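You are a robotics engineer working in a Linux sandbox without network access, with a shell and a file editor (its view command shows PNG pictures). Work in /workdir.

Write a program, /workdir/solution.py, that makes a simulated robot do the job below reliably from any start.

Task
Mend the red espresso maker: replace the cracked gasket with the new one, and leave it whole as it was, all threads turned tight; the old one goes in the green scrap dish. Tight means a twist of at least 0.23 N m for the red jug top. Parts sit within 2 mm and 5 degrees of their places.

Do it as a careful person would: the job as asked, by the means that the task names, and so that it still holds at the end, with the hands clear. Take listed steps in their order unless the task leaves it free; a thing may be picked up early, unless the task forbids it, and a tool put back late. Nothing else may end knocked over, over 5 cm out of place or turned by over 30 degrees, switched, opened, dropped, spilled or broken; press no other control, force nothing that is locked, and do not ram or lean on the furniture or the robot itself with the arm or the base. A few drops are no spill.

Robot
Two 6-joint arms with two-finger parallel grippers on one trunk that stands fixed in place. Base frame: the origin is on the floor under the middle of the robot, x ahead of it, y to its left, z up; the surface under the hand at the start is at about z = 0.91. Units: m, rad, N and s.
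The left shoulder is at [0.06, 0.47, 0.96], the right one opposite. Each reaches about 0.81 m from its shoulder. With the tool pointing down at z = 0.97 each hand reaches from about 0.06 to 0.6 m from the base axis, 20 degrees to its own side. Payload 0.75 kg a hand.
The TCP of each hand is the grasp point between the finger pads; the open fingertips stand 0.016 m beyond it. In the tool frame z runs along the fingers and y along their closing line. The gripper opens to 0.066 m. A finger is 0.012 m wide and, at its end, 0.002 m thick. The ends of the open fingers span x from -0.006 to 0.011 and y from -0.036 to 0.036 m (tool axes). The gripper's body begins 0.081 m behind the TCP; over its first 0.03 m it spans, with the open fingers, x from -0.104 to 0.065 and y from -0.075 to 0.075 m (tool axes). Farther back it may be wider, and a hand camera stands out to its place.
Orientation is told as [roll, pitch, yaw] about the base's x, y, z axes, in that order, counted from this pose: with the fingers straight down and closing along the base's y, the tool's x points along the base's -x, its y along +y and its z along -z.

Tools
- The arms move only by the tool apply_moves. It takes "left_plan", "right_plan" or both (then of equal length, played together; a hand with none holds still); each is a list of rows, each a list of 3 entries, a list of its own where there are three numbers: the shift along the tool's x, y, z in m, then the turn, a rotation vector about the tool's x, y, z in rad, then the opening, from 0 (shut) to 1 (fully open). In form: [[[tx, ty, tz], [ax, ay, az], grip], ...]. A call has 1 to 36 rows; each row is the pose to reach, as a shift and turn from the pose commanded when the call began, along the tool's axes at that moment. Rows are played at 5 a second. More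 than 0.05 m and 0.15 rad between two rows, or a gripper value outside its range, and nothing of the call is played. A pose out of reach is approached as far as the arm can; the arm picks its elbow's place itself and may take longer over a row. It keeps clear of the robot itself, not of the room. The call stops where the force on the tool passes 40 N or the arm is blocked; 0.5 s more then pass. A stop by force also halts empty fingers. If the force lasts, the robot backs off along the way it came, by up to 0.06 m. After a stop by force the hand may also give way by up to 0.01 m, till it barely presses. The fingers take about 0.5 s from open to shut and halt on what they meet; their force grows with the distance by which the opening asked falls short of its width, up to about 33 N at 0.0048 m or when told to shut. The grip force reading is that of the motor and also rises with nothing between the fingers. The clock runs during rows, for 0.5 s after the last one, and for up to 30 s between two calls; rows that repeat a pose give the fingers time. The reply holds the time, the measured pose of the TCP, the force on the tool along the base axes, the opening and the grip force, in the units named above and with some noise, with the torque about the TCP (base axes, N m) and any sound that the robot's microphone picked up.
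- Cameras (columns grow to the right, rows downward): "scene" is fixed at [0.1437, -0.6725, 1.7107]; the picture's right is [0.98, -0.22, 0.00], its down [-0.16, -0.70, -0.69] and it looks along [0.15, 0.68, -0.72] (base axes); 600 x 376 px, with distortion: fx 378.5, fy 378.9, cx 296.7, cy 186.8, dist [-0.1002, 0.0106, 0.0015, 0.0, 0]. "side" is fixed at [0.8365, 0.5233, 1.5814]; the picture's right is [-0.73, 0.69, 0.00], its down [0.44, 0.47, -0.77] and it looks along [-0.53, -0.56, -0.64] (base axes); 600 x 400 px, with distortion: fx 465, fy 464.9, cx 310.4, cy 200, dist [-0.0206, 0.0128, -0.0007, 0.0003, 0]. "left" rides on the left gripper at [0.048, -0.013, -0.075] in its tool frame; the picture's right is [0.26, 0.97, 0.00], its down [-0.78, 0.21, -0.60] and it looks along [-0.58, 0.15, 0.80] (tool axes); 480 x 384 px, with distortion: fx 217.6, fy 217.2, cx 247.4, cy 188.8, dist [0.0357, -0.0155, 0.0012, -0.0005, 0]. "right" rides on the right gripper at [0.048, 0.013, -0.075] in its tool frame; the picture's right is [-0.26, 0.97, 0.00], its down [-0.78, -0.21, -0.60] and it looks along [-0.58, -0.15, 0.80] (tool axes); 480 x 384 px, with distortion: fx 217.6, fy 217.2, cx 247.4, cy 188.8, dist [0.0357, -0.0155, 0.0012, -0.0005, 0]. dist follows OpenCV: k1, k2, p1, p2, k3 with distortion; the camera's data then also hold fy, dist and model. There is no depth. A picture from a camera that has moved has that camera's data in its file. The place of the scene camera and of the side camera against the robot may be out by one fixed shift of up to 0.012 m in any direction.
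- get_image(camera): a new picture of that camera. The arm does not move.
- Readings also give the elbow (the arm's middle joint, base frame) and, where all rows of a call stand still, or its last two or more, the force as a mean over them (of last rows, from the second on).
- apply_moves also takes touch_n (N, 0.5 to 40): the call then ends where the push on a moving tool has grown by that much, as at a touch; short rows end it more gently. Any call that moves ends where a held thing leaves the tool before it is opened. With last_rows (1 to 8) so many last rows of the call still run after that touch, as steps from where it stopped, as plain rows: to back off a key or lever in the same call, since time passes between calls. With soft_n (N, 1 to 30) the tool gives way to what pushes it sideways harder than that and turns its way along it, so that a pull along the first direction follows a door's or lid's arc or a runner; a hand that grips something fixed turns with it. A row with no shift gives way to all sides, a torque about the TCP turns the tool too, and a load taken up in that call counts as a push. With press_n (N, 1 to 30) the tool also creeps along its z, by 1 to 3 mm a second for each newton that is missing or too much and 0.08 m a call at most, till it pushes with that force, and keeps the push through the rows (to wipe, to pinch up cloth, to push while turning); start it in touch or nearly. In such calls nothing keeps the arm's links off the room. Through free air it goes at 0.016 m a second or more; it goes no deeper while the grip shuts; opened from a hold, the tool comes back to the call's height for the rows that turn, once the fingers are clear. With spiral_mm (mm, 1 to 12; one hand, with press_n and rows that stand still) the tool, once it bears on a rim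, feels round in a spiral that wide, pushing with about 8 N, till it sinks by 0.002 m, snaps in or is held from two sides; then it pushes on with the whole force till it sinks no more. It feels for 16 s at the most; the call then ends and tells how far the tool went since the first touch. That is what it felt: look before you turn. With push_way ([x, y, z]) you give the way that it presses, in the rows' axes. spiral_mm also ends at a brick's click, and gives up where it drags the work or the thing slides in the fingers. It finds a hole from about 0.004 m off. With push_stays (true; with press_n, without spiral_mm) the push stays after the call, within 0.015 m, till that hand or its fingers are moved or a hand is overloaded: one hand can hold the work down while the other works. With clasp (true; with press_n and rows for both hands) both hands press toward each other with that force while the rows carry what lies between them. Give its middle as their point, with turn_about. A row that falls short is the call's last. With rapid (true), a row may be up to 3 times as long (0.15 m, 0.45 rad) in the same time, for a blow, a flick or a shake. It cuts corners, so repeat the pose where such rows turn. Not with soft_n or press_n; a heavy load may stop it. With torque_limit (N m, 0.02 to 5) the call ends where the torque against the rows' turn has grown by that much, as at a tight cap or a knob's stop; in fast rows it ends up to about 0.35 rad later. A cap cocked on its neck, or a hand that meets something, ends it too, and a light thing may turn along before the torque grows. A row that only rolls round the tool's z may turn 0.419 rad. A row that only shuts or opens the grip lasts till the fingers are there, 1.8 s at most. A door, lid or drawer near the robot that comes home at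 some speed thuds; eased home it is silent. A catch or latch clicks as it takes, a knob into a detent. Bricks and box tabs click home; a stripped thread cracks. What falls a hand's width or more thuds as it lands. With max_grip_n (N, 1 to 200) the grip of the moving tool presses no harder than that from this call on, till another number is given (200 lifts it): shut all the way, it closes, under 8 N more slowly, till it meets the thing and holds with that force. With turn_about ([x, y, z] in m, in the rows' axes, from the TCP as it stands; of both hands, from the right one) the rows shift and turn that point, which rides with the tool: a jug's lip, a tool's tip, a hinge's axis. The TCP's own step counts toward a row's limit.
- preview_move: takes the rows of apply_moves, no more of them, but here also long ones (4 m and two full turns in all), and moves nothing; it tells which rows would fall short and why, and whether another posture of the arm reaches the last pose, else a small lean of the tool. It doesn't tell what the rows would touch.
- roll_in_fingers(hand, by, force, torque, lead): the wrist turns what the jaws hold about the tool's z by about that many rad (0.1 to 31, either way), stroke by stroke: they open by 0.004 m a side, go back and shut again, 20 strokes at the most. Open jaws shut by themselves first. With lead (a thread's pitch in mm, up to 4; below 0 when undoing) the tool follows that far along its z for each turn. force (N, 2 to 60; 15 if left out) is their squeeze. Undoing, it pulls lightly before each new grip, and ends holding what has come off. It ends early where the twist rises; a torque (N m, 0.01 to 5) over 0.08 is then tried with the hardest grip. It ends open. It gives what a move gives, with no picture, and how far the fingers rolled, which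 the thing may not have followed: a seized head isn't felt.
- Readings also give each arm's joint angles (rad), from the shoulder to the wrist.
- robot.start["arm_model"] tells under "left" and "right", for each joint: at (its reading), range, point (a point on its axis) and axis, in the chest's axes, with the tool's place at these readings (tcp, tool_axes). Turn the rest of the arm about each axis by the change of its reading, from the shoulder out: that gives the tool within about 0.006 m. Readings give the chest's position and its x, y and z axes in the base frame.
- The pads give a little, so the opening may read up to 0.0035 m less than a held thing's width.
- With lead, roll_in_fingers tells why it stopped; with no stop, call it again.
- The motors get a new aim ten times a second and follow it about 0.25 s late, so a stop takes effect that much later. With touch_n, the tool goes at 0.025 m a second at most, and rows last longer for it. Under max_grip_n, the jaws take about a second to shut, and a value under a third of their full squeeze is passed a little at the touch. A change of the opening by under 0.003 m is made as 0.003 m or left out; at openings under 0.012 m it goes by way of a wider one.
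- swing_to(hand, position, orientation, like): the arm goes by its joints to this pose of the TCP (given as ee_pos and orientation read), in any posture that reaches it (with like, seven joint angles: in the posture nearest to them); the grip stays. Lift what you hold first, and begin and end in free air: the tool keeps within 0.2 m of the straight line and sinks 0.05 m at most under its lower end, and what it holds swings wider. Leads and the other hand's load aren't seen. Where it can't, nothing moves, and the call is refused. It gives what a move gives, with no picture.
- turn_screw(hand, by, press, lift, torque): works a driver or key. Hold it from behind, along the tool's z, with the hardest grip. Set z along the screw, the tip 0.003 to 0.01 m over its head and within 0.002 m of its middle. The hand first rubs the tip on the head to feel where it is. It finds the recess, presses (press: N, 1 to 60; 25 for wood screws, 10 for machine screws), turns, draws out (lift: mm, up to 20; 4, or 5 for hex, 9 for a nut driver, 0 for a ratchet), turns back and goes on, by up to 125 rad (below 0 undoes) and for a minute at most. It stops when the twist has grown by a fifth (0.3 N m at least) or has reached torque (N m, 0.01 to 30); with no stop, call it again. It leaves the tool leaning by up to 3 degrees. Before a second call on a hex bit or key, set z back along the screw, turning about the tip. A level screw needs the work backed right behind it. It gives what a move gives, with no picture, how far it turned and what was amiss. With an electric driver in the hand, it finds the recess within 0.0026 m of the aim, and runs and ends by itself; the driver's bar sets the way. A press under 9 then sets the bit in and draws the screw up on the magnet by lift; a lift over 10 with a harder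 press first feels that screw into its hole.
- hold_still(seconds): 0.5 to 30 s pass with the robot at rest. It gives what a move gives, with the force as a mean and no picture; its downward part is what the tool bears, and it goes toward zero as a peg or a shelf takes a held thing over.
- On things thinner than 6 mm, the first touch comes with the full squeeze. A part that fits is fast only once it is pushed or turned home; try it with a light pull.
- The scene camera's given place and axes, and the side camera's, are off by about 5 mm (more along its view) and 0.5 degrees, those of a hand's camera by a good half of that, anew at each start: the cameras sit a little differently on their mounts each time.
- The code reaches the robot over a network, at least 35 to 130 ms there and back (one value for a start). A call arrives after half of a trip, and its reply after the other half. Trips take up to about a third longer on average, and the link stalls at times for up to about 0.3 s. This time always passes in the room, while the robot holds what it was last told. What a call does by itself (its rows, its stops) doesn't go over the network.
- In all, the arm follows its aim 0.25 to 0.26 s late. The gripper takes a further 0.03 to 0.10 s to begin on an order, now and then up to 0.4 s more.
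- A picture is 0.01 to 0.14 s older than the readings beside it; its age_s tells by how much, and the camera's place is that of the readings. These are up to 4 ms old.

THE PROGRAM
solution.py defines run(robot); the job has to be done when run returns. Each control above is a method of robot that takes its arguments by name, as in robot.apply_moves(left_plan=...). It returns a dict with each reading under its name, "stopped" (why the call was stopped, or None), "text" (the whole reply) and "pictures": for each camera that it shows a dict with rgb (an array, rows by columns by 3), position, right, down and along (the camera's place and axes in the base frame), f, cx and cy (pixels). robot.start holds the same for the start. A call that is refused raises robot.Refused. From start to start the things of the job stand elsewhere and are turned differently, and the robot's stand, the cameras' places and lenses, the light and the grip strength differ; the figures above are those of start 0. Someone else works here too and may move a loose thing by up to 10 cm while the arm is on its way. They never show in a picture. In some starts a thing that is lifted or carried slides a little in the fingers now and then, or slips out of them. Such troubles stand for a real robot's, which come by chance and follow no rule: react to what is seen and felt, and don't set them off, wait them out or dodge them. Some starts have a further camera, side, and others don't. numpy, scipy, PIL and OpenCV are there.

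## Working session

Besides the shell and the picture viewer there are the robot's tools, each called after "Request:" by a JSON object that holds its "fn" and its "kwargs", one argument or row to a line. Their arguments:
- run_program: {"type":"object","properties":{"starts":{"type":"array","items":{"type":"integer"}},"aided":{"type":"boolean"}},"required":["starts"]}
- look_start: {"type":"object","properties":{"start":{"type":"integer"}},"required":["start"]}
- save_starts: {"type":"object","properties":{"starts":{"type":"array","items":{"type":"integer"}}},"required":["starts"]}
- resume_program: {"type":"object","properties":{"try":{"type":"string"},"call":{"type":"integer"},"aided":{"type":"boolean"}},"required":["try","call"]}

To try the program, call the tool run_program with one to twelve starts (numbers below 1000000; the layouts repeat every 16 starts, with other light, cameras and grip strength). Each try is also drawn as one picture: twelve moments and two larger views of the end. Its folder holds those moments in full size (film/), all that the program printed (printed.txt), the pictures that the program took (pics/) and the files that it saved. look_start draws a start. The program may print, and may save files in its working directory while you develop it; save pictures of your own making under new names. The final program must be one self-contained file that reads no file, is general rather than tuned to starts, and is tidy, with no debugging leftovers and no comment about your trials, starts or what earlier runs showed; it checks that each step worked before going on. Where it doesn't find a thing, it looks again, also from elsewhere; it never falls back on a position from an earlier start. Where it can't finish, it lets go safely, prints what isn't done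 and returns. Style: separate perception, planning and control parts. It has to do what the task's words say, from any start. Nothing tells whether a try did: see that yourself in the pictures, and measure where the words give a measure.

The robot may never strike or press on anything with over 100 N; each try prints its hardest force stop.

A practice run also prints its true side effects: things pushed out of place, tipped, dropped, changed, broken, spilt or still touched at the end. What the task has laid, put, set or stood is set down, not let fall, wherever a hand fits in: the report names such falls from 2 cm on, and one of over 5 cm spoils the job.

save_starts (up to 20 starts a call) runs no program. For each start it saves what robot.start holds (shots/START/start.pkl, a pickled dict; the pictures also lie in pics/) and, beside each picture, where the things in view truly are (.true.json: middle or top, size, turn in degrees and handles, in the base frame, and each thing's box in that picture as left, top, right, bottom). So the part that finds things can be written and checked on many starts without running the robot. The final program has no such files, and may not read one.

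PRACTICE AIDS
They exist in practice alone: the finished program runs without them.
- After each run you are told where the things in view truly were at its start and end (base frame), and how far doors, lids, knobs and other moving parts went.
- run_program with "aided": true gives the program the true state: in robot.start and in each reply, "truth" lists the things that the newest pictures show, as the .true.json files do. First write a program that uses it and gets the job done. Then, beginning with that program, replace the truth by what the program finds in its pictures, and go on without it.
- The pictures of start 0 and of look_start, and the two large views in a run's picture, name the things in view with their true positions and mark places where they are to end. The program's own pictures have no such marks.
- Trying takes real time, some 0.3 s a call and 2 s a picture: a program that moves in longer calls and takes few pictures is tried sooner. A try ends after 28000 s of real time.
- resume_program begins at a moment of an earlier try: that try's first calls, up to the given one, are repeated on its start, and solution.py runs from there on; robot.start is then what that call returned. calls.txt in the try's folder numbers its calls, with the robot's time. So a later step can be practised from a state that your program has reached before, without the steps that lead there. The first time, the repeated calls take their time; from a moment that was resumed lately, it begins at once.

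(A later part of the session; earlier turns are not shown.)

```bash
cd /workdir; cat src/a_geometry.py src/c_things.py
```

```text
import math
from collections import namedtuple
from contextlib import contextmanager, suppress

import cv2
import numpy as np
from scipy.ndimage import map_coordinates
from scipy.optimize import least_squares
from scipy.spatial.transform import Rotation

HANDS = ("left", "right")
UP = np.array([0.0, 0.0, 1.0])
COUNTER = 0.91
FULL_OPENING = 0.066
TOOL_DOWN = np.diag([-1.0, 1.0, -1.0])


class Trouble(Exception):
    """A step did not work and could not be made good."""


class Setback(Trouble):
    """A step did not work, but may be tried again."""


class Missing(Setback):
    def __init__(self, name):
        super().__init__(f"the {name} is not where it was")
        self.name = name


# ----------------------------------------------------------------------------
# Geometry
# ----------------------------------------------------------------------------

def turn(vector):
    return cv2.Rodrigues(np.asarray(vector, float))[0]


def turn_of(matrix):
    return Rotation.from_matrix(matrix).as_rotvec()


def squared_up(matrix):
    u, _, vt = np.linalg.svd(matrix)
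    return u @ vt


def unit(vector):
    return vector / np.maximum(np.linalg.norm(vector, axis=-1, keepdims=True), 1e-12)


def norm(vector):
    return float(np.linalg.norm(vector))


def wrapped(angle):
    return (angle + math.pi) % (2 * math.pi) - math.pi


def heading(angle):
    return np.array([math.cos(angle), math.sin(angle), 0.0])


def bearing(vector):
    return math.atan2(vector[1], vector[0])


def tool_axes(roll, pitch, yaw):
    return Rotation.from_euler("xyz", [roll, pitch, yaw]).as_matrix() @ TOOL_DOWN


def circle(radius, height, count=72):
    angle = np.linspace(0, 2 * math.pi, count, endpoint=False)
    return np.c_[radius * np.cos(angle), radius * np.sin(angle), np.full(count, height)]


def disc(radius):
    return cv2.getStructuringElement(cv2.MORPH_ELLIPSE, (2 * radius + 1, 2 * radius + 1))


class Pose:
    """A place p and axes R (as columns)."""

    def __init__(self, p, R=None):
        self.p = np.array(p, float)
        self.R = np.eye(3) if R is None else np.array(R, float)

    def __matmul__(self, other):
        return Pose(self.p + self.R @ other.p, self.R @ other.R)

    def inverse(self):
        return Pose(-self.R.T @ self.p, self.R.T)

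    def outward(self, points):
        return np.asarray(points) @ self.R.T + self.p

    def inward(self, points):
        return (np.asarray(points) - self.p) @ self.R

    def shifted(self, shift):
        return Pose(self.p + shift, self.R)

    def nudged(self, step):
        return Pose(self.p + step[:3], turn(step[3:]) @ self.R)

    def step_to(self, other):
        return np.r_[other.p - self.p, turn_of(other.R @ self.R.T)]

    def swung(self, centre, vector):
        r = turn(vector)
        return Pose(centre + r @ (self.p - centre), r @ self.R)

    def spun(self, angle):
        return Pose(self.p, self.R @ turn(UP * angle))

    @property
    def height(self):
        return float(self.p[2] - COUNTER)

    @property
    def yaw(self):
        return bearing(self.R[:, 0])

    @property
    def tilt(self):
        return math.acos(min(1.0, self.R[2, 2]))


def upright(x, y, height=0.0, yaw=0.0):
    return Pose([x, y, COUNTER + height], turn(UP * yaw))


def levelled(pose):
    return upright(pose.p[0], pose.p[1], pose.height, pose.yaw)


def between(first, last, stride, twist):
    """Poses along the straight way from the first to the last, which is among them."""
    step = first.step_to(last)
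    count = max(1, math.ceil(max(norm(step[:3]) / stride, norm(step[3:]) / twist)))
    return [first.nudged(step * k / count) for k in range(1, count + 1)]


def apart(first, second):
    """The distance between two poses, seen from above."""
    return norm((first.p - second.p)[:2])


# ----------------------------------------------------------------------------
# Perception: the things of the job
# ----------------------------------------------------------------------------

# The espresso maker's measures. The jug's frame lies where the boiler's foot is while the two are screwed together,
# with x toward the handle.
RED_PROFILE = [(0.0293 + 0.0077 * share, 0.0705 + 0.0605 * share) for share in np.linspace(0, 1, 13)] + [
    (0.0260, 0.1358), (0.0150, 0.1398)]
LID_HEIGHT, LID_RADIUS = 0.131, 0.037
KNOB_HEIGHT, KNOB_RADIUS = 0.1525, 0.008
HANDLE_LINE = np.array([[0.044, 0, 0.122], [0.050, 0, 0.122], [0.056, 0, 0.120], [0.061, 0, 0.115],
                        [0.063, 0, 0.108], [0.063, 0, 0.100], [0.063, 0, 0.092], [0.063, 0, 0.084]])
SPOUT_LINE = np.array([[-0.039, 0, 0.128], [-0.042, 0, 0.128], [-0.044, 0, 0.129], [-0.039, 0, 0.123]])


def purity(view, channel, least_light=0.0):
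    """By how much one of red, green and blue outweighs the two others."""
    colour = view.colour
    return (colour[..., channel] - np.delete(colour, channel, 2).max(2)) / (colour.sum(2).clip(least_light) + 0.25)


def redness(view):
    return purity(view, 0)


def pixels_of(mask):
    return np.argwhere(mask)[:, ::-1].astype(float)


def in_work_area(place):
    return 0.2 < place[0] < 0.72 and -0.5 < place[1] < 0.62


def silhouette(view, pose, profile):
    """Outline of a convex turned shape: its points in the shape's frame, their pixels and outward normals."""
    points = np.vstack([circle(radius, height, 96) for radius, height in profile])
    local = view.pose.inward(pose.outward(points))
    if local[:, 2].min() < 0.01:
        return points[:0], np.zeros((0, 2)), np.zeros((0, 2))
    flat = (local[:, :2] / local[:, 2:] * 200).astype(np.float32)
    corners = points[cv2.convexHull(flat, returnPoints=False).ravel()]
    corners = np.vstack([corners, corners[:1]])
    way = np.r_[0, np.cumsum(np.linalg.norm(np.diff(view.project(pose.outward(corners)), axis=0), axis=1))]
    marks = np.linspace(0, way[-1], 110, endpoint=False)
    points = np.stack([np.interp(marks, way, corners[:, k]) for k in range(3)], 1)
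    pixels = view.project(pose.outward(points))
    along = unit(np.roll(pixels, -1, 0) - np.roll(pixels, 1, 0))
    normals = np.c_[along[:, 1], -along[:, 0]]
    return points, pixels, normals * np.sign(((pixels - pixels.mean(0)) * normals).sum())


def fit_edges(view, guess, spread, find_edges, reaches, free_size=False, pivot=None):
    """Fits a thing's pose to edges. find_edges(view, pose, size, reach) gives model points, the pixels where their
    edges were found, the edges' normals and how many were sought. Gives pose, size and the share that fits."""
    spread = np.r_[np.maximum(spread, 1e-6), 0.03 if free_size else 1e-6]
    step, share = np.zeros(7), 0.0

    def moved(step):
        return guess.swung(guess.p if pivot is None else pivot, step[3:6]).shifted(step[:3])

    for reach in reaches:
        points, pixels, normals, sought = find_edges(view, moved(step), 1 + step[6], reach)
        if len(points) < 12:
            return guess, 1.0, 0.0

        def misfit(scaled):
            shown = view.project(moved(scaled * spread).outward(points * (1 + scaled[6] * spread[6])))
            return np.r_[((shown - pixels) * normals).sum(1) / 0.6, scaled]

        def loss(squares):
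            width = np.r_[np.full(len(points), max(1.0, reach / 3) ** 2), np.full(7, 1e6)]
            damping = 1 / (1 + squares / width)
            return np.array([-width * np.log(damping), damping, -damping ** 2 / width])

        fit = least_squares(misfit, step / spread, loss=loss, max_nfev=20)
        step, share = fit.x * spread, (np.abs(fit.fun[:-7]) < 2.0).sum() / sought
    return moved(step), 1 + step[6], float(share)


def jug_edges(view, pose, size, reach):
    points, pixels, normals = silhouette(view, pose, np.array(RED_PROFILE) * size)
    if not len(points):
        return points, pixels, normals, 0
    image = purity(view, 0, 1.3)
    if reach > 5:
        image = 2 * np.clip(image - 0.02, 0, 0.1)
    hidden = (view.sample(finger_mask(view), pose.outward(points)) > 0) | (points[:, 2] < 0.076)
    offset, fall, inner, outer = strongest_fall(image, pixels, normals, reach, 1.5)
    pixels = pixels + offset[:, None] * normals
    sought = view.inside(pixels, 3) & ~hidden
    good = sought & (fall > 0.05) & (outer < 0.6 * inner)
    return points[good] / size, pixels[good], 0.6 * normals[good], max(int(sought.sum()), 40)


def spot_jug(view, lift=0.0):
    """Rough place of the upright jug from the red patch in one picture, or None."""
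    mask = cv2.morphologyEx((redness(view) > 0.17).astype(np.uint8), cv2.MORPH_CLOSE, disc(2))
    for blob in blobs(mask, 40)[:3]:
        middle = pixels_of(blob).mean(0)
        if view.rays(middle)[2] * (COUNTER + 0.108 + lift - view.pose.p[2]) <= 0:
            continue
        place = view.at_height(middle, 0.108 + lift)
        if in_work_area(place):
            pose = upright(place[0], place[1], lift)
            outline = silhouette(view, pose, RED_PROFILE)[1]
            if len(outline) and 0.25 < blob.sum() / cv2.contourArea(outline.astype(np.float32)) < 1.8:
                return pose
    return None


def handle_yaw(view, pose):
    """The turn of the jug about its own axis that best puts its handle on a dark band and its spout on red."""
    angles = np.radians(np.arange(0, 360, 2.0))
    score = 0.15 * (np.cos(angles) > 0.99)
    across = np.array([[0, -0.003, 0], [0, 0, 0], [0, 0.003, 0]])
    handle = (HANDLE_LINE[:, None] + across).reshape(-1, 3)
    body = np.zeros(view.light.shape, np.uint8)
    cv2.fillConvexPoly(body, silhouette(view, pose, RED_PROFILE)[1].round().astype(np.int32), 1)
    red = np.clip(redness(view) / 0.2, 0, 1)
    dark = np.clip((0.65 - view.colour.max(2)) / 0.3, 0, 1) * (1 - red)
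    distance = norm(pose.outward([0, 0, 0.11]) - view.pose.p)
    broad = cv2.morphologyEx(dark, cv2.MORPH_OPEN, disc(math.ceil(0.011 * view.focal[0] / distance)))
    signs = ((handle, dark - 0.5 - 0.5 * broad, False), (SPOUT_LINE, 0.6 * (red - 0.5), True))
    fingers = finger_mask(view)
    for k, angle in enumerate(angles):
        for line, image, like_body in signs:
            points = pose.spun(angle).outward(line)
            behind = np.linalg.norm(points - view.pose.p, axis=1) > distance
            hidden = (view.sample(fingers, points) > 0) | (view.sample(body, points) > 0) & (behind | like_body)
            score[k] += (view.sample(image, points) * (view.shows(points) & ~hidden)).mean()
    score = np.convolve(np.r_[score[-2:], score, score[:2]], np.ones(5) / 5, "valid")
    return pose.spun(angles[score.argmax()])


def find_jug(view, guess):
    """The upright jug at about the height of the guess: near it, or else wherever the view shows it. None if it isn't seen."""
    for rough in filter(None, (guess, spot_jug(view, guess.height if guess else 0.0))):
        jug, _, share = fit_edges(view, Pose(rough.p, (guess or rough).R), [0.01, 0.01, 0.002, 0, 0, 0], jug_edges,
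                                  (25, 15, 8, 4, 3))
        if share > 0.6:
            return handle_yaw(view, jug)
    return None


def finger_mask(view):
    """Where a hand's own fingers may stand in its picture."""
    mask = np.zeros(view.light.shape, np.uint8)
    if view.camera in HANDS:
        corners = np.array([[0.0105, 0.0, 0.018], [-0.0015, -0.0005, 0.017], [-0.0285, 0.007, -0.060],
                            [0.0175, 0.0165, -0.018], [0.0245, 0.001, -0.035], [0.0245, 0.030, -0.035],
                            [0.0245, 0.003, -0.060], [0.0245, 0.030, -0.060]])
        for side in (-1, 1):
            local = view.mount.inward((corners + [0, view.opening / 2, 0]) * [1, side, 1])
            flat = local[:, :2] / np.maximum(local[:, 2:], 0.005) * view.focal + view.centre
            cv2.fillConvexPoly(mask, cv2.convexHull(flat.round().astype(np.int32)), 1)
        mask = cv2.dilate(mask, disc(2))
    return mask


# The filter plate and the funnel's floor have rings of holes. The plate's frame lies in its perforated floor.
HOLES = np.vstack([circle(ring, 0.0, 6 * ring) for ring in range(1, 6)])
PLATE_SPACING, FUNNEL_SPACING = 0.00383, 0.00362
FUNNEL_FLOOR, LIP_HEIGHT, LIP_RADIUS = 0.036, 0.061, 0.021


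def plane_view(view, image, pose, half, step):
    """The image as it would look on the xy plane of a pose; rows run along its y."""
    x, y = np.meshgrid(*[np.arange(-round(half / step), round(half / step) + 1) * step] * 2)
    points = pose.outward(np.stack([x, y, np.zeros_like(x)], -1))
    pixels = view.project(points).astype(np.float32)
    flat = cv2.remap(image, pixels[..., 0], pixels[..., 1], cv2.INTER_CUBIC, borderMode=cv2.BORDER_REPLICATE)
    return flat, view.shows(points) & (cv2.remap(finger_mask(view), pixels[..., 0], pixels[..., 1], 0) == 0)


def hole_pattern(view, pose, half, step):
    grey, valid = plane_view(view, np.log(view.rgb.mean(2).astype(np.float32) + 0.1 * view.level), pose, half, step)
    dark = cv2.GaussianBlur(grey, (0, 0), 0.0013 / step) - cv2.GaussianBlur(grey, (0, 0), 0.0004 / step)
    return np.clip(dark, -0.05, 0.12) * valid, valid


def spot_holes(view, guess, reach, spacing, sizes):
    """The rough pose of the rings of holes, in about the plane of the guess, and how well they match there."""
    step = 0.0005
    pattern = hole_pattern(view, guess, reach + 0.022, step)[0]
    energy = np.sqrt(cv2.blur(pattern ** 2, (70, 70))[44:-44, 44:-44].clip(0) + 0.01 ** 2) * 70
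    best = (guess, 0.0)
    for size in sizes:
        for yaw in np.radians(np.arange(0, 60, 4.0)):
            stencil = np.zeros((89, 89), np.float32)
            for hole in HOLES @ turn(UP * yaw).T * spacing * size / step + 44:
                cv2.circle(stencil, (int(hole[0] * 16), int(hole[1] * 16)), 14, 1.0, -1, cv2.LINE_8, 4)
            stencil = cv2.GaussianBlur(stencil, (0, 0), 1.0) - cv2.GaussianBlur(stencil, (0, 0), 2.6)
            _, score, _, corner = cv2.minMaxLoc(cv2.matchTemplate(pattern, stencil / norm(stencil), cv2.TM_CCORR) / energy)
            if score > best[1]:
                place = guess.outward(np.r_[(np.array(corner) + 44 - len(pattern) // 2) * step, 0])
                best = (Pose(view.pose.p + (place - view.pose.p) / size, guess.R @ turn(UP * yaw)), score)
    return best


def hole_edges(view, pose, holes, least):
    """Where the holes are seen, each given twice: for its column and for its row."""
    step = 0.00025
    pattern, valid = hole_pattern(view, pose, 0.024, step)
    places = holes[:, :2]
    window = np.stack(np.mgrid[-6:7, -6:7], -1).reshape(-1, 2) * step
    window = window[np.linalg.norm(window, axis=1) < 0.0016]
    sought = map_coordinates(valid.astype(np.uint8), places.T[::-1] / step + len(pattern) // 2, order=0) > 0
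    for _ in range(3):
        around = (places[:, None] + window) / step + len(pattern) // 2
        weight = np.maximum(map_coordinates(pattern, [around[..., 1], around[..., 0]], order=1), 0) ** 2
        places = places + weight @ window / (weight.sum(1, keepdims=True) + 1e-9)
    good = sought & (weight.max(1) > 0.015 ** 2)
    pixels = view.project(pose.outward(np.c_[places, np.zeros(len(places))][good]))
    return (np.repeat(holes[good], 2, 0), np.repeat(pixels, 2, 0), np.tile(2 * np.eye(2), (good.sum(), 1)),
            2 * max(int(sought.sum()), least))


def find_plate(view, guess, reach):
    """The filter plate's full pose, or None."""
    def edges(view, pose, size, reach):
        return hole_edges(view, pose, HOLES * PLATE_SPACING, 45)

    pose, score = spot_holes(view, guess, reach, PLATE_SPACING, (0.96, 1.0, 1.04))
    if score < 0.35:
        return None
    pose, _, share = fit_edges(view, pose, np.repeat([0.005, 0.15], 3), edges, (3, 3, 3))
    return pose if share > 0.6 else None


def find_funnel(view, boiler, reach):
    """The open boiler's pose, by the holes that are seen through its funnel's mouth; or None."""
    def edges(view, pose, size, reach):
        holes, eye = HOLES * FUNNEL_SPACING, pose.inward(view.pose.p)
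        crossings = holes + (eye - holes) * (LIP_HEIGHT - FUNNEL_FLOOR) / eye[2]
        return hole_edges(view, pose, holes[np.linalg.norm(crossings[:, :2], axis=1) < LIP_RADIUS - 0.0015], 25)

    pose, score = spot_holes(view, boiler.shifted(UP * FUNNEL_FLOOR), reach, FUNNEL_SPACING, (1.0,))
    if score < 0.2:
        return None
    pose, _, share = fit_edges(view, pose, [0.003, 0.003, 0, 0, 0, 0.1], edges, (3, 3))
    return upright(pose.p[0], pose.p[1], 0, boiler.yaw) if share > 0.6 else None


# A gasket's frame lies in its upper face. Its rims, as the camera sees them: radius, height, and whether the wall at
# that rim faces the camera.
RING_OUTER, RING_INNER, RING_THICKNESS = 0.0285, 0.0230, 0.0035
RING_RIMS = ((RING_OUTER, 0.0, False), (RING_OUTER, -RING_THICKNESS, True), (RING_INNER, 0.0, False), (0.0237, 0.0, True))
ASKEW, RING_FIT = 0.06, 0.55


def brownness(view):
    return 2 * (view.colour[..., 0] - view.colour[..., 2])


def whiteness(view):
    return view.colour.min(2)


def spot_ring(view, image, guess, reach):
    """A gasket's rough pose in the plane of the guess: a ring that stands out in the image nearly all round."""
    step, half = 0.001, 36
    flat, valid = plane_view(view, image, guess, reach + half * step, step)
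    flat, valid = cv2.GaussianBlur(flat, (0, 0), 0.8), valid.astype(np.float32)
    size = len(flat) - 2 * half

    def at(source, radius, angle):
        x, y = (half + round(radius / step * along) for along in heading(angle)[:2])
        return source[y:y + size, x:x + size]

    total, count = np.zeros((size, size), np.float32), np.zeros((size, size), np.float32)
    for angle in np.linspace(0, 2 * math.pi, 48, endpoint=False):
        inner, middle, outer = (at(flat, radius, angle) for radius in (0.019, 0.0257, 0.0325))
        shown = at(valid, 0.019, angle) * at(valid, 0.0325, angle)
        total += shown * np.clip((middle - np.maximum(inner, outer)) / 0.15, -1, 1)
        count += shown
    _, score, _, corner = cv2.minMaxLoc(cv2.GaussianBlur(total / np.maximum(count, 30), (0, 0), 0.8))
    place = guess.outward(np.r_[(np.array(corner) - size // 2) * step, 0])
    return Pose(place, guess.R) if score > 0.3 else None


def rim_edges(view, image, pose, rim, reach):
    radius, height, facing = rim
    points = circle(radius, height, 90)
    walls = unit(points * [1, 1, 0]) * (1 if radius == RING_OUTER else -1)
    chosen = ((walls * unit(pose.inward(view.pose.p) - points)).sum(1) > 0) == facing
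    points, walls = points[chosen], walls[chosen]
    pixels = view.project(pose.outward(points))
    along = unit(view.project(pose.outward(points + 1e-4 * np.cross(UP, walls))) - pixels)
    normals = np.c_[along[:, 1], -along[:, 0]]
    normals *= np.sign(((view.project(pose.outward(points + 1e-4 * walls)) - pixels) * normals).sum(1))[:, None]
    offset, fall = strongest_fall(image, pixels, normals, reach, 1.25)[:2]
    pixels = pixels + offset[:, None] * normals
    sought = view.inside(pixels, 3) & (view.sample(finger_mask(view), pose.outward(points)) == 0)
    good = sought & (fall > 0.06)
    return points[good], pixels[good], normals[good], int(sought.sum())


def fit_ring(view, shade, guess, spread, reaches, pivot=None):
    """A gasket's pose close to the guess, and the share of its rims that fit. shade gives the image in which it stands out."""
    images = [shade(view)] * 3 + [view.light / view.level]

    def edges(view, pose, size, reach):
        points, pixels, normals, sought = zip(*(rim_edges(view, image, pose, rim, reach) for image, rim in zip(images, RING_RIMS)))
        return np.vstack(points), np.vstack(pixels), np.vstack(normals), max(sum(sought), 80)

    pose, _, share = fit_edges(view, guess, spread, edges, reaches, pivot=pivot)
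    return pose, share


def find_ring(view, shade, guess, reach):
    """A gasket's pose within reach of the guess, or None. It counts as level unless it is clearly askew."""
    rough = spot_ring(view, shade(view), guess, reach)
    if rough is None:
        return None
    first = max(2.5, 0.003 * view.focal[0] / norm(rough.p - view.pose.p))
    askew, askew_share = fit_ring(view, shade, rough, [0.005, 0.005, 0.005, 0.15, 0.15, 0], (first, first, 2.5, 2))
    level, level_share = max((fit_ring(view, shade, levelled(start), [0.005, 0.005, 0.003, 0, 0, 0], (2.5, 2.5, 2))
                              for start in (rough, askew)), key=lambda fit: fit[1])
    if askew.tilt > ASKEW and askew_share > max(RING_FIT, level_share + 0.06):
        return askew
    return level if level_share > RING_FIT else None


def greenness(view):
    return purity(view, 1) / 0.03 - 0.7


def blueness(view):
    """High for a true blue, and not for teal."""
    red, green, blue = np.moveaxis(view.colour, 2, 0)
    return np.minimum(blue - green, 2 * blue - 3 * green + red) / (view.colour.sum(2) + 0.25) / 0.04 - 1


# Coloured blocks: colour, length, width, height.
BLOCKS = {"dish": (greenness, 0.110, 0.100, 0.018), "box": (blueness, 0.085, 0.038, 0.020)}


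def find_block(views, name):
    """The pose of the green dish or the blue box, anywhere on the counter; None if it isn't seen."""
    shade, length, width, height = BLOCKS[name]
    step, plane = 0.003, upright(0.45, 0.05, 0.7 * height)
    votes = 0.0
    for view in views:
        share = np.clip(shade(view), 0, 1)
        votes = votes + np.stack([np.multiply(*plane_view(view, image.astype(np.float32), plane, 0.6, step))
                                  for image in (share, view.bare_counter() * (1 - share))])
    x, y = np.meshgrid(*[np.arange(-32, 33) * step] * 2)
    coloured, bare = votes / np.maximum(votes.sum(0), 1)
    best = (0.4, None)
    for yaw in np.radians(np.arange(0, 180, 6)):
        along, across = x * math.cos(yaw) + y * math.sin(yaw), y * math.cos(yaw) - x * math.sin(yaw)
        beyond = np.maximum(np.abs(along) - length / 2, np.abs(across) - width / 2)
        inner, rim = ((part / part.sum()).astype(np.float32) for part in (beyond < 0, (beyond > 0.002) & (beyond < 0.015)))
        score = cv2.filter2D(coloured, -1, inner - rim) - 0.5 * cv2.filter2D(bare, -1, inner)
        score[:, round((0.6 + 0.72 - plane.p[0]) / step):] = 0
        _, value, _, corner = cv2.minMaxLoc(score)
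        if value > best[0]:
            best = (value, upright(*(plane.p[:2] + np.array(corner) * step - 0.6), 0, yaw))
    return best[1]


# The boiler's frame lies in its foot, with x where the handle points when the jug is tight. The valve is on its y.
VALVE = np.array([0.0, 0.035, 0.025])


def valve_yaw(view, boiler):
    """The boiler turned so that its brass valve is where the view shows it, or None."""
    colour = view.colour
    brass = (colour[..., :2].min(2) - colour[..., 2]) / (colour.sum(2) + 0.25) * (finger_mask(view) == 0)
    angles = np.radians(np.arange(0, 360, 0.5))
    patch = VALVE + np.array([[x, y, z] for x in (-0.002, 0, 0.002) for y in (-0.001, 0.001) for z in (-0.002, 0, 0.002)])
    points = boiler.outward(np.array([patch @ turn(UP * angle).T for angle in angles]))
    facing = np.cos(angles + boiler.yaw + math.pi / 2 - bearing(view.pose.p - boiler.p)) > 0.3
    score = (view.sample(brass, points) * view.shows(points)).mean(1) * facing
    if score.max() < 0.03:
        return None
    offsets = wrapped(angles - angles[score.argmax()])
    weight = np.maximum(score - 0.5 * score.max(), 0) * (np.abs(offsets) < 0.25)
    return boiler.spun(angles[score.argmax()] + weight @ offsets / weight.sum())


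def shows_old_gasket(view, boiler):
    """Whether a view from the side shows the brown band on the boiler's neck."""
    toward = bearing(view.pose.p - boiler.p)
    wall = np.array([[boiler.p + RING_OUTER * heading(toward + angle) + UP * height
                      for angle in np.linspace(-0.9, 0.9, 19)] for height in np.arange(0.052, 0.0701, 0.001)])
    brown = 1.5 * brownness(view) / (view.colour.sum(2) + 0.25)
    profile = np.median(view.sample(brown * (redness(view) < 0.2), wall), 1)
    say("band", profile.round(2))
    return profile[4:-4].max() - max(profile[:4].mean(), profile[-4:].mean()) > 0.12
```

```bash
cd /workdir; cat dev/en.py dev/en2.py dev/ck.py dev/x5.py; for s in 1 3 4; do echo; echo "== $s"; cut -c1-260 runs/049_start$s/printed.txt | head -60; done
```

```text
import sys,glob,pickle,numpy as np,math,re
def rd(run): return sorted(glob.glob('/workdir/runs/%s*'%run),key=len)[0]
for run in sys.argv[1:]:
    L=pickle.load(open(rd(run)+'/log.pkl','rb')); rows=[]
    for n,name,k,r in L:
        T={t['name']:t for t in r.get('truth',[])}
        if 'red jug top' in T and 'two-cup boiler' in T:
            j,b=T['red jug top'],T['two-cup boiler']; a=math.radians(j['yaw'])
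            ax=np.array(j['centre'][:2])+0.0113*np.array([math.cos(a),math.sin(a)])
            rows.append((n,name,(j['yaw']-b['yaw'])%360,j['foot_top_z'][0],(ax-b['centre'][:2])*1000,j['tilt'],b['yaw'],b['centre'][:2],[(k[:6],t['yaw'],t['centre']) for k,t in T.items() if 'plate' in k]))
    for i in range(1,len(rows)):
        if rows[i-1][3]>0.9665 and rows[i][3]<=0.9665 and np.linalg.norm(rows[i][4])<8:
            print(run)
            for r in rows[i-1:i+1]+rows[i+3:i+4]: print('   ',r[0],r[1][:5],'tw',r[2],'z',r[3],'off',r[4].round(1),'tilt',r[5],'b',r[6],r[7],r[8][:1])
import sys,glob,pickle,numpy as np,math,re
def rd(run): return sorted(glob.glob('/workdir/runs/%s*'%run),key=len)[0]
for run in sys.argv[1:]:
    L=pickle.load(open(rd(run)+'/log.pkl','rb')); out=[]; last=None
    for n,name,k,r in L:
        T={t['name']:t for t in r.get('truth',[])}
        if all(x in T for x in ('red jug top','two-cup boiler','filter plate')):
            j,b,p=T['red jug top'],T['two-cup boiler'],T['filter plate']
            if j['foot_top_z'][0]<0.985 and np.linalg.norm(np.array(j['centre'][:2])-b['centre'][:2])<0.02 and p['centre'][2]>0.96:
                s='tw%d z%d p(%d,%d)y%d t%d %s'%((j['yaw']-b['yaw'])%360,j['foot_top_z'][0]*1000-959,*((np.array(p['centre'][:2])-b['centre'][:2])*1000).round(),(p['yaw']-b['yaw']+180)%360-180,p['tilt'],(np.array(p['foot_top_z'])*1000-910).round().astype(int).tolist())
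                if s!=last: out.append('%d:%s'%(n,s)); last=s
    print(run); print('   '+'\n   '.join(out[-14:]))
import re,sys,glob
for run in sys.argv[1:]:
    print('==',run); out=[]; last=None
    for l in open(sorted(glob.glob('/workdir/runs/%s*'%run),key=len)[0]+'/printed.txt'):
        m=re.match(r'(\d+) crank (\S+) (\S+) (\S+) T \[.*, (\S+)\] y(\S+) t(\d+) \[(\S+), (\S+)\] T \[.*?\] y(\S+)',l)
        if m:
            n=int(m[1])
            if last and n>last+2: print(' '.join(out)); out=[]
            last=n; tw=(float(m[6])-float(m[10])+90)%360-90
            out.append('%d:%.2f(%d%d%d)'%(tw,float(m[3]),round(float(m[8])*1000)%10,round(float(m[5])*1000)%10,round(float(m[9])*1000)%10))
    print(' '.join(out))
_withdraw = Job.withdraw
def withdraw(self):
    say('VERDICT', truth('jug'), truth('boiler'), truth('new gasket'), truth('plate'), truth('old gasket'), truth('dish'))
    say('== LOOSENING TEST')
    self.arrange()
    with self.boiler_held():
        self.crank(1, 0.36, 1.6)
    _withdraw(self)
Job.withdraw = withdraw

== 1
0 MODE ('lift', 0, 0.003)
0 == STEP 0 find pics 0 0s clock 0.0000
14 size 0.9857 0.9455
14 == STEP 1 a pics 7 43s clock 18.3000
14 setup left (380.0 135.0 h0.0 t0.0 y81) 114.0000
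14 carry jug left True (380.0 135.0 h0.0 t0.0 y81)
32 jug height 0.0004
57 holder 0.0626
68 crank 0.1200 0.3526 0.0624 T [0.385, 0.151, 1.013] y-96.0 t0 [0.959, 1.067] T [0.384, 0.139, 0.939] y-101.0 t0 [0.91, 0.968]
69 crank 0.2400 0.3175 0.0624 T [0.384, 0.15, 1.013] y-88.0 t0 [0.959, 1.067] T [0.384, 0.139, 0.939] y-100.0 t0 [0.91, 0.968]
70 crank 0.3600 0.1979 0.0624 T [0.383, 0.15, 1.013] y-81.0 t0 [0.96, 1.067] T [0.384, 0.139, 0.939] y-101.0 t0 [0.91, 0.968]
71 crank 0.4800 0.0941 0.0624 T [0.381, 0.15, 1.013] y-73.0 t0 [0.96, 1.067] T [0.384, 0.139, 0.939] y-101.0 t0 [0.91, 0.968]
72 crank 0.7800 0.0455 0.0624 T [0.378, 0.148, 1.013] y-56.0 t0 [0.96, 1.067] T [0.384, 0.139, 0.939] y-101.0 t0 [0.91, 0.968]
73 crank 1.0800 0.0494 0.0624 T [0.376, 0.146, 1.014] y-39.0 t0 [0.96, 1.067] T [0.384, 0.139, 0.939] y-101.0 t0 [0.91, 0.968]
74 crank 1.2500 0.0558 0.0624 T [0.374, 0.145, 1.014] y-29.0 t0 [0.96, 1.067] T [0.384, 0.139, 0.939] y-100.0 t0 [0.91, 0.968]
90 twirl 3.4765 0.1267 0.0007
102 twirl 3.4765 0.0597 0.0004
103 TOP (96.0, -97.0, [0.964, 1.072], 1.018)
105 == STEP 2 test pics 22 376s clock 155.9000
113 twirl -3.7350 0.0533 -0.0030
125 twirl -3.7350 0.0896 -0.0024
130 valve (379.0 141.5 h0.0 t0.0 y77) 35.8640
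130 setup left (379.0 141.5 h0.0 t0.0 y77) 108.0000
149 holder 0.0624
177 FINE -1 35:09 33:14 29:09 27:09 24:08 23:11 20:07 17:13 14:15 11:03 9:17 6:23 4:24 1:27 0:47 (-108.0, [0.959, 1.067], 1.013) 0.0624
202 FINE 1 1:34 6:34 12:10 15:27 20:19 25:15 30:04 45:05 58:06 72:04 (-107.0, [0.96, 1.067], 1.014) 0.0624
208 == STEP 3 b pics 39 833s clock 295.6000
223 twirl 4.4004 0.1042 0.0018
237 twirl 4.4004 0.1425 0.0017
238 TOP (195.0, -91.0, [0.965, 1.073], 1.019)
240 LIFTED (195.0, -91.0, [0.968, 1.075], 1.022)
244 SET (160.0, -91.0, [0.965, 1.073], 1.019)
246 == STEP 4 test pics 44 949s clock 353.8000
255 twirl -4.3459 0.1523 -0.0035
268 twirl -4.3459 0.0978 -0.0033
273 valve (374.5 153.9 h0.0 t0.0 y79) 33.7291
273 setup left (374.5 153.9 h0.0 t0.0 y79) 108.0000
293 holder 0.0622
328 FINE -1 32:05 29:01 27:04 23:11 20:03 18:11 14:05 12:06 9:08 6:02 3:09 0:02 -3:05 -6:05 -9:00 -11:08 -16:01 -17:01 -19:10 -20:13 -20:33 -21:40 -21:52 (-109.0, [0.959, 1.067], 1.013) 0.0619
341 SETBACK the jug has moved
344 valve (377.0 155.1 h0.0 t0.0 y70) -18.9473
344 setup left (377.0 155.1 h0.0 t0.0 y70) 108.0000
363 holder 0.0626
378 FINE -1 -20:08 -20:20 -21:58 (-110.0, [0.959, 1.067], 1.013) 0.0626
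388 SETBACK the jug has moved
398 valve (377.7 154.7 h0.0 t0.0 y69) -19.1737
398 setup left (377.7 154.7 h0.0 t0.0 y69) 108.0000
418 holder 0.0629
431 FINE -1 -21:07 -21:19 -21:55 (-111.0, [0.959, 1.067], 1.013) 0.0629
441 SETBACK the jug has moved
451 valve (377.1 152.8 h0.0 t0.0 y68) -18.7266
451 setup left (377.1 152.8 h0.0 t0.0 y68) 108.0000
469 holder 0.0629
482 FINE -1 -21:00 -20:30 -20:61 (-114.0, [0.959, 1.067], 1.013) 0.0629
492 SETBACK the jug has moved
502 valve (377.7 152.6 h0.0 t0.0 y66) -19.4127
502 setup left (377.7 152.6 h0.0 t0.0 y66) 108.0000
527    settle True 11 [-0.6  0.1 -0.3] mm [-0.   0.3  0.2] deg
528 holder 0.0636
546 FINE -1 -21:06 -21:27 -21:23 -20:27 -21:35 -21:42 -21:61 (-127.0, [0.959, 1.067], 1.013) 0.0617

== 3
0 MODE ('empty',)
0 == STEP 0 find pics 0 0s clock 0.0000
14 size 0.9883 0.9406
14 == STEP 1 off pics 7 46s clock 19.0000
14 setup left (425.0 165.0 h0.0 t0.0 y63) 96.0000
14 carry jug left True (425.0 165.0 h0.0 t0.0 y63)
29 jug height 0.0006
51 holder 0.0625
63 crank 0.1200 0.3940 0.0625 T [0.43, 0.174, 1.013] y-112.0 t0 [0.959, 1.067] T [0.425, 0.163, 0.939] y-118.0 t0 [0.91, 0.968]
64 crank 0.2400 0.2951 0.0625 T [0.428, 0.174, 1.013] y-105.0 t0 [0.96, 1.067] T [0.425, 0.163, 0.939] y-118.0 t0 [0.91, 0.968]
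65 crank 0.3600 0.1554 0.0625 T [0.427, 0.174, 1.013] y-97.0 t0 [0.96, 1.067] T [0.425, 0.163, 0.939] y-118.0 t0 [0.91, 0.968]
66 crank 0.4800 0.0356 0.0625 T [0.425, 0.174, 1.013] y-89.0 t0 [0.96, 1.067] T [0.425, 0.163, 0.939] y-118.0 t0 [0.91, 0.968]
67 crank 0.7800 0.0737 0.0625 T [0.422, 0.174, 1.013] y-72.0 t0 [0.96, 1.067] T [0.425, 0.163, 0.939] y-118.0 t0 [0.91, 0.968]
68 crank 1.0800 0.0906 0.0625 T [0.419, 0.172, 1.014] y-55.0 t0 [0.96, 1.067] T [0.425, 0.163, 0.939] y-118.0 t0 [0.91, 0.968]
69 crank 1.2500 0.1074 0.0625 T [0.417, 0.171, 1.014] y-46.0 t0 [0.96, 1.067] T [0.425, 0.163, 0.939] y-118.0 t0 [0.91, 0.968]
88 twirl 4.3904 0.0798 0.0019
100 twirl 4.3904 0.1123 0.0011
103 band [-0.08 -0.08 -0.08 -0.07 -0.07 -0.09 -0.02  0.15  0.42  0.54  0.44  0.23  0.06 -0.   -0.02 -0.03  0.01  0.06  0.08]
110 jug height -0.0001
114 == STEP 2 plate pics 26 408s clock 171.5000
114 carry plate left True (335.0 120.0 h3.1 t0.0 y45)
134 == STEP 3 scrap pics 30 467s clock 202.0000
150    settle True 8 [-0.5  0.1 -0. ] mm [ 0.4  0.5 -0.1] deg
151 pinch 0.0006 0.0619 0.0624 0.0036 12.5000
152 STOPPED stopped in row 3 (left hand): the held thing left the tool; the commanded pose is now the measured one
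160 pinch 0.0009 0.0618 0.0617 0.0041 13.8000
170 pinch 0.0012 0.0615 0.0625 0.0043 12.2000
174 carry old gasket left True (459.0 332.0 h7.5 t0.0 y15)
192 == STEP 4 jug pics 39 652s clock 288.8000
194 valve (430.1 169.9 h0.0 t0.0 y54) None
194 carry jug left True (430.1 169.9 h6.0 t0.0 y-126)
221    settle True 12 [-0.3 -0.2  0. ] mm [ 0.2 -0.3 -0. ] deg
223 jug height 0.0008
227 == STEP 5 test pics 46 764s clock 343.2000
240 twirl -4.3459 0.0969 -0.0027
253 twirl -4.3459 0.0973 -0.0031
258 valve (430.7 171.9 h0.0 t0.0 y53) 44.1649
258 setup left (430.7 171.9 h0.0 t0.0 y53) 90.0000
276 holder 0.0628
308 FINE -1 42:04 40:06 36:03 34:04 30:06 27:03 24:03 22:11 20:09 18:14 15:15 13:16 10:18 7:23 5:31 2:29 -1:32 -3:38 -3:75 (-128.0, [0.959, 1.067], 1.013) 0.0628
332 FINE 1 -2:35 3:33 7:28 11:26 17:20 22:12 26:07 41:07 55:10 69:04 (-127.0, [0.96, 1.067], 1.014) 0.0628
338 == STEP 6 off pics 63 1196s clock 504.2000
350 twirl 4.4133 0.1119 0.0013
363 twirl 4.4133 0.1153 -0.0003
373 jug height -0.0002
377 == STEP 7 jug pics 71 1313s clock 568.0000
379 valve (428.2 169.9 h0.0 t0.0 y57) None
379 carry jug left True (428.2 169.9 h6.0 t0.0 y-123)
401 jug height 0.0033
405 == STEP 8 test pics 78 1404s clock 613.0000
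417 twirl -4.3459 0.0853 -0.0027
431 twirl -4.3459 0.0755 -0.0031
436 valve (425.6 173.0 h0.0 t0.0 y49) 51.2996
436 setup left (425.6 173.0 h0.0 t0.0 y49) 90.0000
456 holder 0.0632
489 FINE -1 51:01 48:07 45:07 43:11 39:01 37:02 33:04 30:07 28:06 25:06 23:04 20:08 17:08 15:10 13:09 10:19 8:20 5:26 2:23 -1:26 -3:34 -3:71 (-132.0, [0.959, 1.067], 1.013) 0.0632
508 FINE 1 -2:28 1:45 6:37 10:27 15:21 (-130.0, [0.96, 1.067], 1.013) 0.0628
516 == DONE pics 95 1778s
516 TIME 1778 cpu 58 {'swing_to': 229, 'get_image': 160, 'apply_moves': 1331}

== 4
0 MODE ('gasket',)
0 == STEP 0 find pics 0 0s clock 0.0000
14 size 0.9897 0.9364
14 == STEP 1 off pics 7 47s clock 18.6000
14 setup left (357.6 214.4 h0.0 t0.0 y15) 48.0000
14 carry jug left True (357.6 214.4 h0.0 t0.0 y15)
30 jug height 0.0004
56    settle True 10 [ 0.2 -0.  -0.5] mm [-0.1 -0.2  0. ] deg
62 holder 0.0623
74 crank 0.1200 0.3682 0.0623 T [0.364, 0.221, 1.013] y-158.0 t0 [0.959, 1.067] T [0.353, 0.217, 0.939] y-164.0 t0 [0.91, 0.968]
75 crank 0.2400 0.2952 0.0623 T [0.363, 0.222, 1.013] y-150.0 t0 [0.96, 1.067] T [0.353, 0.216, 0.939] y-164.0 t0 [0.91, 0.968]
76 crank 0.3600 0.1682 0.0623 T [0.362, 0.223, 1.013] y-143.0 t0 [0.96, 1.067] T [0.353, 0.216, 0.939] y-164.0 t0 [0.91, 0.968]
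77 crank 0.4800 0.2095 0.0623 T [0.361, 0.224, 1.013] y-136.0 t0 [0.96, 1.067] T [0.353, 0.216, 0.939] y-164.0 t0 [0.91, 0.968]
78 crank 0.7800 0.0788 0.0623 T [0.359, 0.226, 1.013] y-118.0 t0 [0.96, 1.067] T [0.353, 0.216, 0.939] y-164.0 t0 [0.91, 0.968]
79 crank 1.0800 0.0599 0.0623 T [0.355, 0.227, 1.014] y-101.0 t0 [0.96, 1.067] T [0.353, 0.216, 0.939] y-164.0 t0 [0.91, 0.968]
80 crank 1.2500 0.0809 0.0623 T [0.353, 0.227, 1.014] y-91.0 t0 [0.96, 1.067] T [0.353, 0.216, 0.939] y-164.0 t0 [0.91, 0.968]
99 twirl 4.3890 0.1282 0.0023
111 twirl 4.3890 0.1520 0.0005
114 band [-0.1  -0.09 -0.09 -0.1  -0.1  -0.09 -0.05  0.07  0.3   0.45  0.38  0.21  0.05 -0.03 -0.04 -0.03 -0.02 -0.01  0.01]
122 jug height -0.0004
126 == STEP 2 plate pics 26 433s clock 189.8000
126 carry plate left True (515.0 450.0 h3.1 t0.0 y60)
146 == STEP 3 jug pics 30 495s clock 218.7000
148 valve (353.8 216.8 h0.0 t0.0 y19) None
148 carry jug left True (353.8 216.8 h6.0 t0.0 y-161)
170 jug height 0.0007
174 == STEP 4 test pics 37 589s clock 261.0000
184 twirl -4.3459 0.0957 -0.0031
196 twirl -4.3459 0.1622 -0.0031
201 valve (353.9 215.6 h0.0 t0.0 y16) 46.5520
201 setup left (353.9 215.6 h0.0 t0.0 y16) 42.0000
223    settle True 12 [0.6 0.5 0.9] mm [ 0.4  0.6 -0.3] deg
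230 holder 0.0631
262 FINE -1 46:04 42:05 39:09 35:06 34:10 30:03 28:06 26:01 23:06 22:09 19:13 17:11 15:23 12:25 9:26 7:26 4:35 1:32 -1:34 -1:35 -1:52 (-171.0, [0.959, 1.067], 1.013) 0.0619
286 FINE 1 0:29 4:30 9:25 14:16 19:18 24:13 29:10 43:06 57:10 72:06 (-171.0, [0.96, 1.067], 1.014) 0.0619
292 == STEP 5 off pics 54 1061s clock 423.6000
305 twirl 4.4522 0.0704 0.0010
317 twirl 4.4522 0.2121 -0.0001
329 jug height -0.0006
333 == STEP 6 plate pics 62 1194s clock 485.2000
333 carry plate left True (341.8 203.5 h64.4 t0.0 y21)
365 centre 0.0559
379    settle True 7 [0.3 0.1 0.1] mm [-0.3  0.7 -0.4] deg
380 centre 0.0559
383 == STEP 7 jug pics 70 1343s clock 561.2000
385 valve (339.2 204.7 h0.0 t0.0 y13) None
385 carry jug left True (339.2 204.7 h6.0 t0.0 y-167)
388 SETBACK the jug has moved
390 valve (339.2 204.7 h0.0 t0.0 y12) None
390 carry jug left True (339.2 204.7 h6.0 t0.0 y-168)
413    settle True 8 [-0.1 -0.5 -0.5] mm [-0.1  0.   0. ] deg
415 jug height 0.0007
419 == STEP 8 test pics 79 1454s clock 615.9000
430 twirl -4.3459 0.0538 -0.0030
443 twirl -4.3459 0.1008 -0.0028
448 valve (337.8 202.9 h0.0 t0.0 y8) 47.9085
448 setup left (337.8 202.9 h0.0 t0.0 y8) 36.0000
469 holder 0.0627
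517 FINE -1 49:03 48:06 44:00 42:09 39:02 37:04 33:04 29:02 25:04 24:09 20:04 16:07 15:08 13:09 10:06 8:01 4:09 -1:04 -2:08 -4:03 -6:03 -10:04 -12:06 -16:08 -19:05 -21:03 -24:07 -26:06 -30:04 -32:03 -35:02 -38:02 -41:02 -44:03 -47:13 -48:33 -49:47 (-172.0, [0.
536 FINE 1 -48:11 -44:07 -39:07 -35:10 -30:11 (-172.0, [0.959, 1.066], 1.013) 0.0623
```

```bash
cd /workdir; python3 dev/en2.py 049_start1 049_start2 049_start4 049_start6 049_start11 2>&1 | cut -c1-120; for s in 2 6 11; do echo; echo "== $s"; grep -E "MODE|FINE|TOP|LIFTED|SET |TROUBLE" runs/049_start$s/printed.txt | cut -c1-330; done; grep FINE runs/049_start4/printed.txt | tail -2 | cut -c200-
```

```text
049_start1
   
049_start2
   
049_start4
   114:tw196 z24 p(0,0)y0 t0 [61, 67]
049_start6
   
049_start11
   

== 2
0 MODE ('lift', 0, 0.003)
102 TOP (85.0, -159.0, [0.964, 1.072], 1.018)
181 FINE -1 29:04 27:07 23:09 22:14 20:11 18:18 15:16 14:27 10:20 8:31 5:30 4:37 1:34 0:35 0:44 0:50 (-178.0, [0.959, 1.067], 1.013) 0.0620
205 FINE 1 1:34 6:25 11:23 15:32 19:23 24:14 31:04 44:06 59:07 72:06 (-177.0, [0.96, 1.067], 1.014) 0.0620
239 TOP (196.0, -164.0, [0.965, 1.073], 1.019)
241 LIFTED (196.0, -164.0, [0.967, 1.074], 1.021)
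248 SET (181.0, 177.0, [0.965, 1.073], 1.019)
338 FINE -1 51:03 49:06 44:10 42:03 41:03 37:06 35:14 32:10 28:09 26:09 24:10 22:15 19:12 17:12 15:20 12:22 10:26 7:28 4:30 1:25 -1:44 0:83 (168.0, [0.959, 1.067], 1.013) 0.0634
357 FINE 1 1:36 5:33 9:28 15:20 20:06 (169.0, [0.96, 1.067], 1.013) 0.0630

== 6
0 MODE ('lift', 0.019, 0.019)
104 TOP (177.0, -172.0, [0.965, 1.072], 1.019)
106 LIFTED (177.0, -172.0, [0.983, 1.091], 1.037)
119 SET (176.0, 154.0, [0.965, 1.073], 1.019)
214 FINE -1 43:05 40:03 38:09 34:01 33:02 30:07 27:05 26:09 22:12 20:11 17:17 15:19 12:23 10:32 7:32 4:29 1:29 0:54 (-178.0, [0.959, 1.067], 1.013) 0.0624
239 FINE 1 1:28 5:34 10:27 15:19 20:19 25:09 30:09 44:07 60:08 73:08 (-178.0, [0.96, 1.067], 1.014) 0.0622
270 TOP (190.0, -166.0, [0.965, 1.072], 1.019)
272 LIFTED (190.0, -166.0, [0.985, 1.092], 1.039)
276 SET (155.0, -166.0, [0.965, 1.072], 1.019)
353 FINE -1 23:05 20:03 18:03 16:02 11:07 10:08 7:04 4:05 1:07 -1:09 -3:14 -6:18 -10:14 -13:08 -16:04 -17:27 -19:33 -22:36 -24:32 -26:38 -27:47 (-172.0, [0.959, 1.067], 1.013) 0.0614
373 FINE 1 -26:28 -22:34 -17:37 -12:09 -8:24 (-170.0, [0.96, 1.067], 1.013) 0.0610

== 11
0 MODE ('lift', 0.003, 0.019)
92 TOP (193.0, -164.0, [0.965, 1.073], 1.019)
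94 LIFTED (193.0, -164.0, [0.966, 1.073], 1.019)
106 SET (177.0, 177.0, [0.965, 1.073], 1.019)
189 FINE -1 43:04 42:07 38:09 37:07 32:06 30:02 28:06 25:05 22:05 20:08 18:08 16:19 13:20 11:27 8:31 5:34 3:40 0:34 -3:35 -3:47 (174.0, [0.959, 1.067], 1.013) 0.0630
214 FINE 1 -2:26 2:33 7:28 12:23 16:21 21:22 26:13 41:07 56:08 70:12 (174.0, [0.96, 1.067], 1.014) 0.0629
245 TOP (204.0, -177.0, [0.965, 1.073], 1.019)
247 LIFTED (204.0, -177.0, [0.982, 1.089], 1.035)
269 SET (170.0, -177.0, [0.965, 1.073], 1.019)
361 FINE -1 35:03 31:00 31:00 28:03 25:09 23:08 19:05 17:08 14:03 12:01 9:02 6:06 3:04 0:07 -3:02 -5:06 -7:10 -10:06 -13:08 -16:07 -19:08 -22:03 -25:09 -28:08 -30:07 -34:06 -38:06 -39:09 -42:04 -45:06 -46:28 -46:53 (179.0, [0.959, 1.067], 1.013) 0.0629
401 FINE -1 -48:12 -48:35 -49:58 (179.0, [0.959, 1.066], 1.013) 0.0636
442 FINE -1 -49:03 -51:19 -53:40 -54:53 (-180.0, [0.959, 1.066], 1.013) 0.0624
461 FINE 1 -53:11 -48:04 -44:04 -39:10 -35:06 (180.0, [0.959, 1.066], 1.013) 0.0622
-35:02 -38:02 -41:02 -44:03 -47:13 -48:33 -49:47 (-172.0, [0.959, 1.067], 1.013) 0.0623
```

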